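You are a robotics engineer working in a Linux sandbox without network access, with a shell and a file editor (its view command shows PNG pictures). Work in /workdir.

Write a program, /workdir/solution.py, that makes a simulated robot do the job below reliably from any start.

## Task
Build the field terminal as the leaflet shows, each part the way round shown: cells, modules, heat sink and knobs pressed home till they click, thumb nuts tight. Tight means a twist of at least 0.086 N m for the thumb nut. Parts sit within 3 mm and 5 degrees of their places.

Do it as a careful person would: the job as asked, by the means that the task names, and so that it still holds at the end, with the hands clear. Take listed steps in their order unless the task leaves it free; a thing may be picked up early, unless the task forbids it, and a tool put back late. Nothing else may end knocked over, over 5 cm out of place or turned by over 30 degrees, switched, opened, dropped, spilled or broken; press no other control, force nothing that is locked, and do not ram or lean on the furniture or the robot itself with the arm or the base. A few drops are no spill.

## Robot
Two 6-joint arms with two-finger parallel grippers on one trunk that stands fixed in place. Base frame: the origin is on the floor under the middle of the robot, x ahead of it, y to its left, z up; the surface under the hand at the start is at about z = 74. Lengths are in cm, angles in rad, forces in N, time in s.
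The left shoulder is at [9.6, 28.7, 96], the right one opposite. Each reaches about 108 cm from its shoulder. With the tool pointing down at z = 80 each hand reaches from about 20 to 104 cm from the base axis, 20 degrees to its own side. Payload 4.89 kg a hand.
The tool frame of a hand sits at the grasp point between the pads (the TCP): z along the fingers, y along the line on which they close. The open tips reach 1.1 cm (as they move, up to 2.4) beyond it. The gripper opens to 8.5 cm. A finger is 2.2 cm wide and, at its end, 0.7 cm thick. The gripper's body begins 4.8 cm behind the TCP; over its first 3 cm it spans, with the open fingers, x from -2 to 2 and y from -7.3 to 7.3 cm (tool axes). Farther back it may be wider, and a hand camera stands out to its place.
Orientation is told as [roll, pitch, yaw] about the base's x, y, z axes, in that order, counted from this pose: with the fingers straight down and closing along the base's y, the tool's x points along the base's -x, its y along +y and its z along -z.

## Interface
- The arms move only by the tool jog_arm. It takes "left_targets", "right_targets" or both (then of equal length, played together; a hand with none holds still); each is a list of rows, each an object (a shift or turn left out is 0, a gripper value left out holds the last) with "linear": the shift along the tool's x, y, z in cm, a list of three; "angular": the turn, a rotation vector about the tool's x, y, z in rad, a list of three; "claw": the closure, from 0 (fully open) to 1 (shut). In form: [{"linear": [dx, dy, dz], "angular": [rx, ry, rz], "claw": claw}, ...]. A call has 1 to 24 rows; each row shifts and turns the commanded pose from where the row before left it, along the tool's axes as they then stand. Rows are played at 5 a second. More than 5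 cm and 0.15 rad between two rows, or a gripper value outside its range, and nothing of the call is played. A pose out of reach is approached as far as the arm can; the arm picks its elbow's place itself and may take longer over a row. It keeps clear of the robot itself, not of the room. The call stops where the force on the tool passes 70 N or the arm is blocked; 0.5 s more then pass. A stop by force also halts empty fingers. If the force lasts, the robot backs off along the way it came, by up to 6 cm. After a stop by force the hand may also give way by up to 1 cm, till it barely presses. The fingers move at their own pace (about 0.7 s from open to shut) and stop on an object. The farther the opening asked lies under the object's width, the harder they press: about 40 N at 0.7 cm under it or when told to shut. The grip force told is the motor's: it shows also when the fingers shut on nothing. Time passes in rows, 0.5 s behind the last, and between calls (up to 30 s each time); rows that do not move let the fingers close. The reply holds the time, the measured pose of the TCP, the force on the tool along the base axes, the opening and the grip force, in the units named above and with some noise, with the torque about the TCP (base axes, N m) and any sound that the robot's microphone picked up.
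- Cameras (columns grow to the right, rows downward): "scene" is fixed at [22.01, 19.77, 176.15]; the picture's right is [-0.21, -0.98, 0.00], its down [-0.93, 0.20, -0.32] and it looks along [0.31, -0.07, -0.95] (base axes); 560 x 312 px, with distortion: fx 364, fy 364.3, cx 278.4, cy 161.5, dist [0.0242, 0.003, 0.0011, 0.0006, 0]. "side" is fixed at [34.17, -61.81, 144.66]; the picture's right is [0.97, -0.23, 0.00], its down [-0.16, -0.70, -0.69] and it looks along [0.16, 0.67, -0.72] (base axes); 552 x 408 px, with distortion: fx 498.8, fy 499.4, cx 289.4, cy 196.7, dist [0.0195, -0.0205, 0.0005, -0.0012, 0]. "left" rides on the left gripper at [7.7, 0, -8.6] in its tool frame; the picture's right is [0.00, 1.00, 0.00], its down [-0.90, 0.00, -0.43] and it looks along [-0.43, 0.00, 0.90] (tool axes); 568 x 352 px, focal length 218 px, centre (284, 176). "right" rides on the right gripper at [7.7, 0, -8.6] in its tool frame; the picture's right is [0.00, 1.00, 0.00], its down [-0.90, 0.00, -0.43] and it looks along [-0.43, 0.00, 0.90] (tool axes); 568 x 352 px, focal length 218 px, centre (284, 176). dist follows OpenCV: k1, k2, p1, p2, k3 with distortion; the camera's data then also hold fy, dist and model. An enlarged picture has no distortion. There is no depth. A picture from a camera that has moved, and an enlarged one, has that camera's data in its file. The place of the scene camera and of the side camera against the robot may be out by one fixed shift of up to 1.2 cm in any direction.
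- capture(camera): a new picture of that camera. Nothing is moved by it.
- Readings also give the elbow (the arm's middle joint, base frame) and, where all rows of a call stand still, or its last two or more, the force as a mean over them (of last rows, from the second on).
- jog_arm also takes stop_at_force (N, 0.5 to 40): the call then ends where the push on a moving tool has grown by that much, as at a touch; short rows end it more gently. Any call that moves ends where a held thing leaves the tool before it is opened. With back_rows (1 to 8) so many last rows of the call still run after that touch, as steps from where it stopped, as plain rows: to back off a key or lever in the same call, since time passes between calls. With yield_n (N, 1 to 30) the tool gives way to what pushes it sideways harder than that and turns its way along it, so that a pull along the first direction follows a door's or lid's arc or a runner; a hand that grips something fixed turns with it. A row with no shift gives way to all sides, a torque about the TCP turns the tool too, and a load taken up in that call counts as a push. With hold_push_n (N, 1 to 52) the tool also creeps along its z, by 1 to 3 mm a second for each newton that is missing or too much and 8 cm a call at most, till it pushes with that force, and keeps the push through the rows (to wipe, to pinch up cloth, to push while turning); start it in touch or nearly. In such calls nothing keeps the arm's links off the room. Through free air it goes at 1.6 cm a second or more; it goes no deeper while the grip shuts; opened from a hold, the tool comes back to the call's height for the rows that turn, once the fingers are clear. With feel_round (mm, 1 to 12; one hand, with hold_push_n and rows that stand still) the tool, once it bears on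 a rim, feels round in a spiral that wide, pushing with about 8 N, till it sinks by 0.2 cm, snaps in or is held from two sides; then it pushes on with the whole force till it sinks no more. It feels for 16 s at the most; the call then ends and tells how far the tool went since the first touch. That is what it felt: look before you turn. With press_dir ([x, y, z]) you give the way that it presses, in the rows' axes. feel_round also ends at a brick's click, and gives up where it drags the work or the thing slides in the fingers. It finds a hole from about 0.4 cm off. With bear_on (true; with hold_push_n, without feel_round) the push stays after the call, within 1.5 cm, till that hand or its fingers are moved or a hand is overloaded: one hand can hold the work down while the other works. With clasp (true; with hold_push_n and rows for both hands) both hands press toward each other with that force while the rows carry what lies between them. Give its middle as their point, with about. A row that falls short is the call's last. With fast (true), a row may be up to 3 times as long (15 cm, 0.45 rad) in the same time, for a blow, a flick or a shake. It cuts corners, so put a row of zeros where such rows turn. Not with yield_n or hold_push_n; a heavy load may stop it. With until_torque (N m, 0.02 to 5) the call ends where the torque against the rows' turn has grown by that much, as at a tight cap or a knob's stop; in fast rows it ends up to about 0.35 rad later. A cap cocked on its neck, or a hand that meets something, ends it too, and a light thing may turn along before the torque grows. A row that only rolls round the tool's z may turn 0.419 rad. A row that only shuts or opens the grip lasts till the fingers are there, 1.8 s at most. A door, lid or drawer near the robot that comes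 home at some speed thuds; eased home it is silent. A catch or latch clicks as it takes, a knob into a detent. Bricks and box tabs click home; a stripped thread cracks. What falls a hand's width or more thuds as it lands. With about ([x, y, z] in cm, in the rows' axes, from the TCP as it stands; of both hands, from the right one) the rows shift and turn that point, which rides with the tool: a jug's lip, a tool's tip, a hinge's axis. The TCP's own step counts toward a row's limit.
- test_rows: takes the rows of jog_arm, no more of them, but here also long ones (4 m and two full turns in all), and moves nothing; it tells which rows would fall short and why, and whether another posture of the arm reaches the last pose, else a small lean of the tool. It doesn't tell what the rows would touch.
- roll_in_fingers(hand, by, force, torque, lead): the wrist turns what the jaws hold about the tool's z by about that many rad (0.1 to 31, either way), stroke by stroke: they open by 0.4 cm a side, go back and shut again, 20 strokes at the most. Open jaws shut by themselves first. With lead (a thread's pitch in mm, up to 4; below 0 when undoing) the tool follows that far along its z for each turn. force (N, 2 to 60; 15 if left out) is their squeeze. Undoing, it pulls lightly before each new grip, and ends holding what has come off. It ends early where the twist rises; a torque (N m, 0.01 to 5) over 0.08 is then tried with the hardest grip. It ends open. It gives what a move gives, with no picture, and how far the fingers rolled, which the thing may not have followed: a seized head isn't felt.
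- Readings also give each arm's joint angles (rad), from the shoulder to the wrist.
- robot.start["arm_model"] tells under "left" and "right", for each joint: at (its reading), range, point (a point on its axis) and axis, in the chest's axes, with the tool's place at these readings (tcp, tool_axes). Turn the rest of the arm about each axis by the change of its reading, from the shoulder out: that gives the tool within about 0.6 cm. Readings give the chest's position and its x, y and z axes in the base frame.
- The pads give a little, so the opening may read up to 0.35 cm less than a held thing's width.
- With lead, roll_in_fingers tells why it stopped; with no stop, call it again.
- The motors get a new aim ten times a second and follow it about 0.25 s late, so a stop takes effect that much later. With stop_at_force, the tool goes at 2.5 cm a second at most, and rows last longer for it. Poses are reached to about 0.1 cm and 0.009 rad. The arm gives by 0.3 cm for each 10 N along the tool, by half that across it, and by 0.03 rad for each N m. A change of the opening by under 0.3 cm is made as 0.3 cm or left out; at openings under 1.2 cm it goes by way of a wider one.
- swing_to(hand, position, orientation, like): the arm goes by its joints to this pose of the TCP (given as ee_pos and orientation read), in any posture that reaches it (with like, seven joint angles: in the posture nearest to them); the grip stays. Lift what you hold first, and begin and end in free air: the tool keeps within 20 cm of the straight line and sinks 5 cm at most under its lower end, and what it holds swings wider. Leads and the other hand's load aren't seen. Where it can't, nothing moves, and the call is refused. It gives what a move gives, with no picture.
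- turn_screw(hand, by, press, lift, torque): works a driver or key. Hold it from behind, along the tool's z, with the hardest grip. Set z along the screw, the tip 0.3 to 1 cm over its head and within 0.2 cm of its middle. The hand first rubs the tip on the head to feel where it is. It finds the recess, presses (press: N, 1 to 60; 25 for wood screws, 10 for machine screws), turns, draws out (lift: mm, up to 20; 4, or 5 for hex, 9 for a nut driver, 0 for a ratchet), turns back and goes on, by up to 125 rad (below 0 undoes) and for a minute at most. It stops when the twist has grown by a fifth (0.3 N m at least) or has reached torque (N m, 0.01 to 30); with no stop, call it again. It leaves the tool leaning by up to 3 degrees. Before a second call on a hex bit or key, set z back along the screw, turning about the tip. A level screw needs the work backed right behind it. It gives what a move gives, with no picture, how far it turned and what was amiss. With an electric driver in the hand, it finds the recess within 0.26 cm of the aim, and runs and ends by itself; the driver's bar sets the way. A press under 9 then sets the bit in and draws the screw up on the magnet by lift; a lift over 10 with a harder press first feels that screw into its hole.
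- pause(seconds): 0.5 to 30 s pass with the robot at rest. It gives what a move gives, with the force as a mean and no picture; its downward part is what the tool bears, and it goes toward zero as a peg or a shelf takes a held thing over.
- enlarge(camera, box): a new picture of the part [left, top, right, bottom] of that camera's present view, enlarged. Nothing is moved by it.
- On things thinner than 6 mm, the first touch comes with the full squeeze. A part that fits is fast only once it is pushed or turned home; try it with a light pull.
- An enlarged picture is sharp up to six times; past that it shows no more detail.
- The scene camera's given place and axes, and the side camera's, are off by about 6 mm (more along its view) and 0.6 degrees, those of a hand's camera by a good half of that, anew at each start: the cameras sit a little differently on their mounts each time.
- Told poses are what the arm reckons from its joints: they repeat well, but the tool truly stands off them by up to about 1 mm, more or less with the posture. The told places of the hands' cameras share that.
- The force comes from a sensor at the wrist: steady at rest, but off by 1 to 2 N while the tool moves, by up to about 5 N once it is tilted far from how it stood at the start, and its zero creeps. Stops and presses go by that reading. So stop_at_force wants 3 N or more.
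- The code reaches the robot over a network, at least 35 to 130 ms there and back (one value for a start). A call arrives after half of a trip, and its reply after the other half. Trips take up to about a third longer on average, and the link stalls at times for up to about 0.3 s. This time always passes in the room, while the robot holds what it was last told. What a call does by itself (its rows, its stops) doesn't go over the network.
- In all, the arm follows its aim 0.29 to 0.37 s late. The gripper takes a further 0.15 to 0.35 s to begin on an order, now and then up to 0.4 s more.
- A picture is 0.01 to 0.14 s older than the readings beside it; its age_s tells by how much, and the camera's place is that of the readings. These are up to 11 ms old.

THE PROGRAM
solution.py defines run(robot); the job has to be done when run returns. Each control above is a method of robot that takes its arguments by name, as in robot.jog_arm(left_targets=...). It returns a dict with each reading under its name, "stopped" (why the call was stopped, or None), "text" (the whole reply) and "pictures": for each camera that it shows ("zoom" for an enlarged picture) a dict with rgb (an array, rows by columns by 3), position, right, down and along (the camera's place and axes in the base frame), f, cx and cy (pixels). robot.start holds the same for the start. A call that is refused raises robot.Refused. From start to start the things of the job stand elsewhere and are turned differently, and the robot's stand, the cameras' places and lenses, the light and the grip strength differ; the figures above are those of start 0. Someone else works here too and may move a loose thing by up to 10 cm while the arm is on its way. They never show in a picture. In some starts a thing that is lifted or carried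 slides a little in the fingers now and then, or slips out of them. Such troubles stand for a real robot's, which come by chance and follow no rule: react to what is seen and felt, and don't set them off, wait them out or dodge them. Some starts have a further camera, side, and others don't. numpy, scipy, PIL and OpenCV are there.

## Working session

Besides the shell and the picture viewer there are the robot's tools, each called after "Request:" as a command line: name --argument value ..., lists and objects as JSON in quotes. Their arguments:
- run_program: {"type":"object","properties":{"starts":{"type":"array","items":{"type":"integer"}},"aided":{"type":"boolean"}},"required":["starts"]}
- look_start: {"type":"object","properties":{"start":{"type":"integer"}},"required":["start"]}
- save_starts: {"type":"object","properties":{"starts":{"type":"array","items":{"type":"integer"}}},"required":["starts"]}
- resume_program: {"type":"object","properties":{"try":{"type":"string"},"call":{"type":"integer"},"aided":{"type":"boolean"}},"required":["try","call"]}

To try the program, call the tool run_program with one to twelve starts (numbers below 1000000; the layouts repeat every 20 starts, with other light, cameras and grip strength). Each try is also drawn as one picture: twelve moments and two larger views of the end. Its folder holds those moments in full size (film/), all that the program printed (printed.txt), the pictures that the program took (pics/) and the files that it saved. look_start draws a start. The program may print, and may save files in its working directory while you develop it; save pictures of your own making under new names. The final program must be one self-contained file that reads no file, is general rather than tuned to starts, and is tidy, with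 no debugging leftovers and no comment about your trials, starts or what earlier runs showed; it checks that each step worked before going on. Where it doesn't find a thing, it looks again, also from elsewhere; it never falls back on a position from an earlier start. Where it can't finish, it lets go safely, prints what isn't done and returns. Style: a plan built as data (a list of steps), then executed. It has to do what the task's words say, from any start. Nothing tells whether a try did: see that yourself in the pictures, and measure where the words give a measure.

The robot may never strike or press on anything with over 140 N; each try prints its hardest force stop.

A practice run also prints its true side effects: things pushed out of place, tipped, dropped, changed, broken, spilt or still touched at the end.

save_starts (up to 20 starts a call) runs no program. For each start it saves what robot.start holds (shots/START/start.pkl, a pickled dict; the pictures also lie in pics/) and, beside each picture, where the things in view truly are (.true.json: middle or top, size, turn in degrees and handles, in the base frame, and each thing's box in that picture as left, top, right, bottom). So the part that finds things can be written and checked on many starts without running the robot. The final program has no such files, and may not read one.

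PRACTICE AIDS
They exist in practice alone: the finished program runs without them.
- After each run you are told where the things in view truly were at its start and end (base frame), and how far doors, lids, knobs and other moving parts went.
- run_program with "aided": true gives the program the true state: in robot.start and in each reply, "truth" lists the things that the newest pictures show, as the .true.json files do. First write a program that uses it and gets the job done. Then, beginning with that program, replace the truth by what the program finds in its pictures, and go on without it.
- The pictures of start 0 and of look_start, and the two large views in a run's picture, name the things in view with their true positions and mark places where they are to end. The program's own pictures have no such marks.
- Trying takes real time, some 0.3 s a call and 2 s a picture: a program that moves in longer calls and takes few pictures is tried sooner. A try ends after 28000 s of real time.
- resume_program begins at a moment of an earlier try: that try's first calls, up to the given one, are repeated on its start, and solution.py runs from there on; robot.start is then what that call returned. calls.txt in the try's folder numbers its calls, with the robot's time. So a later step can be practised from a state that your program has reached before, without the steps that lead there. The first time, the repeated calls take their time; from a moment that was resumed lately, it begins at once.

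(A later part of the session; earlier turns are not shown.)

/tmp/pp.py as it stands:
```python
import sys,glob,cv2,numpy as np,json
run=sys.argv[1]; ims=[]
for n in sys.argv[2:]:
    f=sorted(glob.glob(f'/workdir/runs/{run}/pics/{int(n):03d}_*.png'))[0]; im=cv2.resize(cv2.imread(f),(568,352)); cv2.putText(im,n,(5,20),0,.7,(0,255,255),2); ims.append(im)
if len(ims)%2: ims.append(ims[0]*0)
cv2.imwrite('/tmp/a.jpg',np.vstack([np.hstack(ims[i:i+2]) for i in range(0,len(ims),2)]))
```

```bash
cd /workdir && python3 /tmp/pp.py 032_start126 368 369 378 382 383 395
```

```text
(no output)
```

View /tmp/a.jpg

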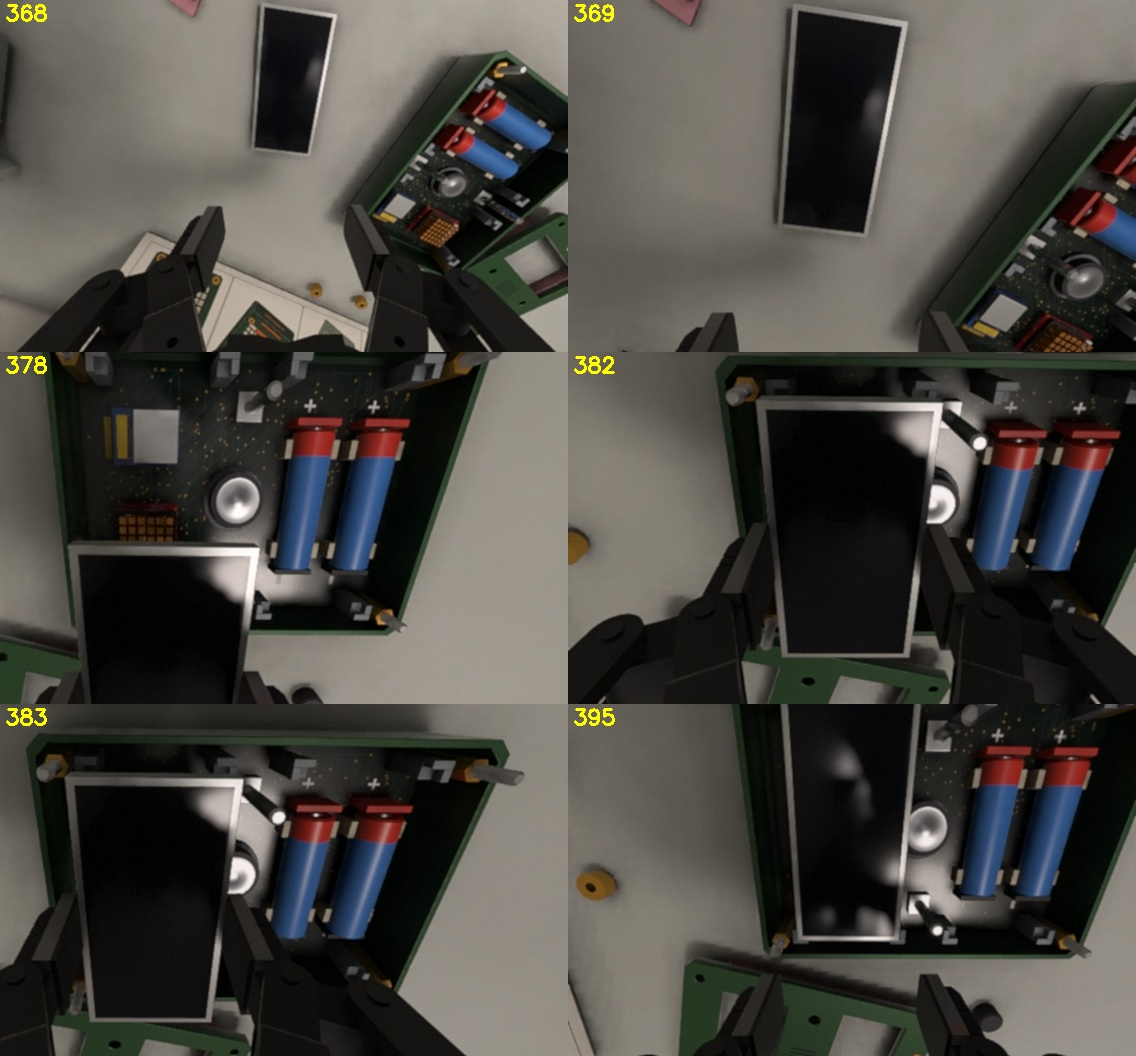

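```bash
cd /workdir && cat > /tmp/chk.py <<'E'
import numpy as np
# case; speaker; keyboard; display; plate; cells...; processor; sink; radio   (x, y, turn)
D={124:dict(case=(65.3,-8.4,87),spk=(65.0,-8.3),kb=(69.4,-8.6,87),dis=(61.2,-8.2,87),pl=(65.3,-8.4,87),c1=(71.5,-8.7,87),c2=(68.4,-8.5,87),pr=(60.4,-10.4,87),sk=(60.4,-10.1,87),ra=(60.6,-5.3,88)),
125:dict(case=(64.7,1.3,-93),spk=(65.1,1.3),kb=(60.7,1.5,-93),dis=(68.8,1.1,-93),pl=(64.8,1.3,-92),c1=(58.5,1.6,-92),c2=(61.6,1.4,-93),pr=(69.6,3.4,-93),sk=(69.6,3.1,-3),ra=(69.4,-1.7,-92)),
126:dict(case=(56.6,2.1,-84),spk=(56.8,2.1),kb=(52.5,1.7,-84),dis=(60.7,2.5,96),pl=(56.6,2.1,-84),c1=(50.4,1.5,-84),c2=(53.5,1.8,-84),pr=(61.1,4.9,-84),sk=(61.1,4.6,-84),ra=(61.6,-.2,-84)),
127:dict(case=(61.9,7.6,-88),spk=(62.2,7.7),kb=(57.8,7.5,-88),dis=(66,7.7,-88),pl=(61.9,7.7,-88),c1=(55.7,7.4,-88),c2=(58.8,7.5,-88),pr=(66.6,10.1,-88),sk=(66.6,9.8,2),ra=(66.8,5,-88)),
128:dict(case=(63.4,-4.5,-89),spk=(63.7,-4.5),kb=(59.3,-4.5,-89),dis=(67.5,-4.4,-89),pl=(63.4,-4.5,-89),c2=(60.3,-4.5,-89),pr=(68.1,-2.1,-89),sk=(68.1,-2.4,-89),ra=(68.2,-7.2,-90)),
129:dict(case=(64,5.7,-90),spk=(64.3,5.7),kb=(60,5.7,-90),dis=(68.1,5.8,90),pl=(64.1,5.7,-89),c1=(57.8,5.7,-90),c2=(60.9,5.7,-90),pr=(68.8,8.1,-90),sk=(68.8,7.8,90),ra=(68.8,3,-90)),
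130:dict(case=(63.4,-4.5,-91),spk=(63.7,-4.6),kb=(59.3,-4.5,-91),dis=(67.5,-4.6,-91),pl=(63.4,-4.6,-91),c1=(57.2,-4.5,-91),c2=(60.3,-4.5,-91),pr=(68.2,-2.3,-91),sk=(68.2,-2.6,-91),ra=(68.1,-7.4,-91)),
131:dict(case=(54.8,-2.8,92),spk=(54.5,-2.8),kb=(58.9,-2.7,92),dis=(50.7,-2.9,92),pl=(54.7,-2.8,92),c1=(60.9,-2.6,91),c2=(57.8,-2.7,92),pr=(50,-5.3,92),sk=(50,-5,2),ra=(49.9,-.2,92)),
132:dict(case=(57.7,11.9,-94),spk=(58.1,11.8),kb=(53.7,12.2,-94),dis=(61.8,11.6,-94),pl=(57.8,11.9,-94),c1=(51.5,12.3,-94),c2=(54.6,12.1,-94),pr=(62.7,13.9,-94),sk=(62.7,13.6,86),ra=(62.3,8.8,-94)),
133:dict(case=(68.3,1.3,-90),spk=(68.6,1.4),kb=(64.2,1.4,-90),dis=(72.4,1.3,89),pl=(68.3,1.3,-90),c1=(62.1,1.4,-90),c2=(65.2,1.4,-90),pr=(73.1,3.6,-91),sk=(73.1,3.3,179),ra=(73.1,-1.5,-90)),
134:dict(case=(64.3,17.2,-93),spk=(64.6,17.2),kb=(60.2,17.4,-93),dis=(68.4,17,-93),pl=(64.4,17.2,-93),c1=(58.1,17.6,-93),c2=(61.2,17.4,-93),pr=(69.2,19.2,-94),sk=(69.2,18.9,-93),ra=(68.9,14.2,-94)),
135:dict(case=(69.4,-2.9,-96),spk=(69.6,-2.9),kb=(65.3,-2.4,-96),dis=(73.5,-3.3,84),pl=(69.4,-2.9,-96),c1=(63.2,-2.2,-96),c2=(66.3,-2.5,-96),pr=(74.4,-1.1,-96),sk=(74.4,-1.4,-97),ra=(73.8,-6.2,-96))}
seat=dict(spk=(0,.3),kb=(0,-4.1),dis=(0,4.1),pl=(0,0),c1=(0,-6.2),c2=(0,-3.1),pr=(-2.3,4.8),sk=(-2,4.8),ra=(2.8,4.8))
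per=dict(dis=180,sk=90)
for s,d in D.items():
    x,y,a=d['case'];r=np.radians(a);R=np.array([[np.cos(r),-np.sin(r)],[np.sin(r),np.cos(r)]])
    off=max(np.linalg.norm(R.T@(np.array(v[:2])-(x,y))-seat[k]) for k,v in d.items() if k!='case')
    ang=max(abs((v[2]-a+per.get(k,360)/2)%per.get(k,360)-per.get(k,360)/2) for k,v in d.items() if len(v)==3)
    print(s,'worst mm',round(off*10,1),'deg',ang)
E
python3 /tmp/chk.py; ls runs/032_start128/pics | grep -E "(left|right).png" | tr '\n' ' '; ls runs/032_start128/pics | grep png | awk -F_ '$1>=425 && $1<=500' | tr '\n' ' '
```

```text
124 worst mm 0.8 deg 1.0
125 worst mm 1.0 deg 1.0
126 worst mm 1.0 deg 0.0
127 worst mm 1.0 deg 0.0
128 worst mm 0.7 deg 1.0
129 worst mm 1.0 deg 1.0
130 worst mm 1.1 deg 0.0
131 worst mm 1.0 deg 1.0
132 worst mm 1.3 deg 0.0
133 worst mm 1.0 deg 1.0
134 worst mm 1.0 deg 1.0
135 worst mm 1.0 deg 1.0
000_left.png 000_right.png 117_right.png 136_right.png 172_right.png 215_right.png 250_right.png 290_right.png 324_right.png 356_right.png 387_right.png 421_right.png 454_right.png 497_left.png 525_right.png 556_right.png 592_left.png 636_left.png 677_left.png 719_left.png 426_zoom.png 428_zoom.png 431_zoom.png 435_zoom.png 436_zoom.png 449_zoom.png 450_zoom.png 452_zoom.png 454_right.png 455_zoom.png 460_zoom.png 462_zoom.png 465_zoom.png 468_zoom.png 469_zoom.png 480_zoom.png 481_zoom.png 491_zoom.png 492_zoom.png 494_zoom.png 497_left.png 498_zoom.png 
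```

```bash
cd /workdir && cmp solution.py runs/032_start128/solution.py && echo same; grep -nE "open\(|pickle|truth|note\(|traceback|import |TODO|debug|start [0-9]|trial" solution.py; awk 'length>120' solution.py | wc -l; sed -n 1,30p solution.py; tail -32 solution.py
```

```text
same
8:from collections import Counter
9:from dataclasses import dataclass, replace
10:from itertools import chain, product
12:import cv2
13:import numpy as np
14:from scipy import ndimage
15:from scipy.spatial import cKDTree
16:from scipy.spatial.transform import Rotation
0
"""Builds the field terminal from the loose parts on the bench.

The hand cameras survey the bench and are calibrated on the case. PLAN then lists the parts in the leaflet's order.
Each is found by its colours, measured by fitting its shape to the edges in a close picture, gripped, measured again
in the fingers, lowered into its guides by feel, laid, clicked or screwed home, and checked by sight. A part that was
moved, has slid or has fallen is looked for and taken up anew.
"""
from collections import Counter
from dataclasses import dataclass, replace
from itertools import chain, product

import cv2
import numpy as np
from scipy import ndimage
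from scipy.spatial import cKDTree
from scipy.spatial.transform import Rotation

# ----------------------------------------------------------------------------
# Poses: 4 x 4 matrices, lengths in cm
# ----------------------------------------------------------------------------

TABLE, TURN = 74.0, 2 * np.pi
BENCH = np.array([170.0, 170.0, 163.0])
DOWN = np.diag([-1.0, 1.0, -1.0, 1.0])


def shift(x=0.0, y=0.0, z=0.0):
    pose = np.eye(4)
    pose[:3, 3] = x, y, z
    return pose
                if not attempt:
                    self.record_case()
                self.fetch(step)
                if not self.in_guides(step):
                    self.insert(step)
                {'lay': self.lay, 'click': self.click, 'screw': self.screw}[step.finish](step)
                self.inspect(step)
                return self.bench.add(step)
            except Trouble as trouble:
                print(f'Fitting the {step.name}: {trouble}.')
        raise Stuck(f'the {step.name} could not be fitted')

    def withdraw(self):
        for _ in range(3):
            try:
                self.let_go()
                return self.go(self.hand.rest)
            except Trouble as trouble:
                print(f'While clearing the hands: {trouble}.')


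def run(robot):
    job = Job(robot)
    try:
        job.prepare()
        for step in PLAN:
            job.do(step)
    except Exception as reason:
        print(f'Stopped: {reason}.')
    job.withdraw()
    left_over = [step.name for step in PLAN if step not in job.bench.done]
    print('Not done: ' + ', '.join(left_over) if left_over else 'The terminal is built.')
```

```bash
cd /workdir && ls runs/032_start128/pics | grep png | tail -4 | tr '\n' ' '; python3 /tmp/pp.py 032_start128 431 450 465 $(ls runs/032_start128/pics | grep png | tail -1 | cut -d_ -f1); grep -c roll_in_fingers runs/032_start1*/calls.txt | tr '\n' ' '
```

```text
743_zoom.png 747_zoom.png 755_zoom.png 756_zoom.png runs/032_start124/calls.txt:12 runs/032_start125/calls.txt:12 runs/032_start126/calls.txt:12 runs/032_start127/calls.txt:12 runs/032_start128/calls.txt:12 runs/032_start129/calls.txt:12 runs/032_start130/calls.txt:12 runs/032_start131/calls.txt:12 runs/032_start132/calls.txt:12 runs/032_start133/calls.txt:12 runs/032_start134/calls.txt:12 runs/032_start135/calls.txt:12 
```

View /tmp/a.jpg

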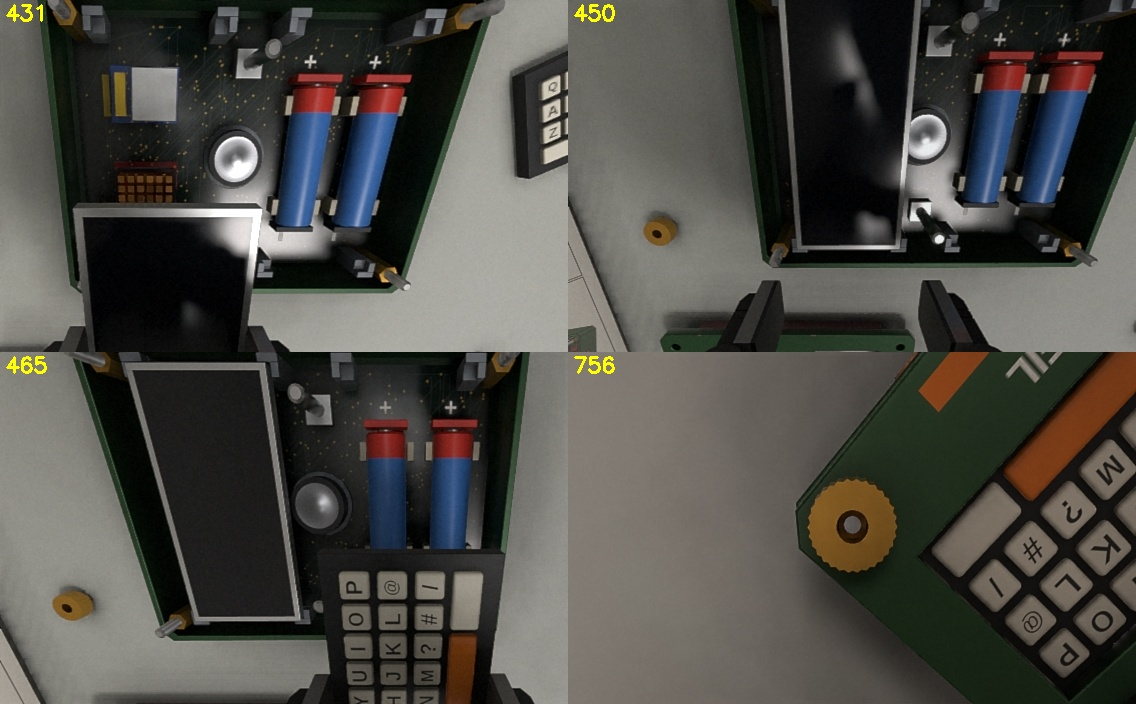

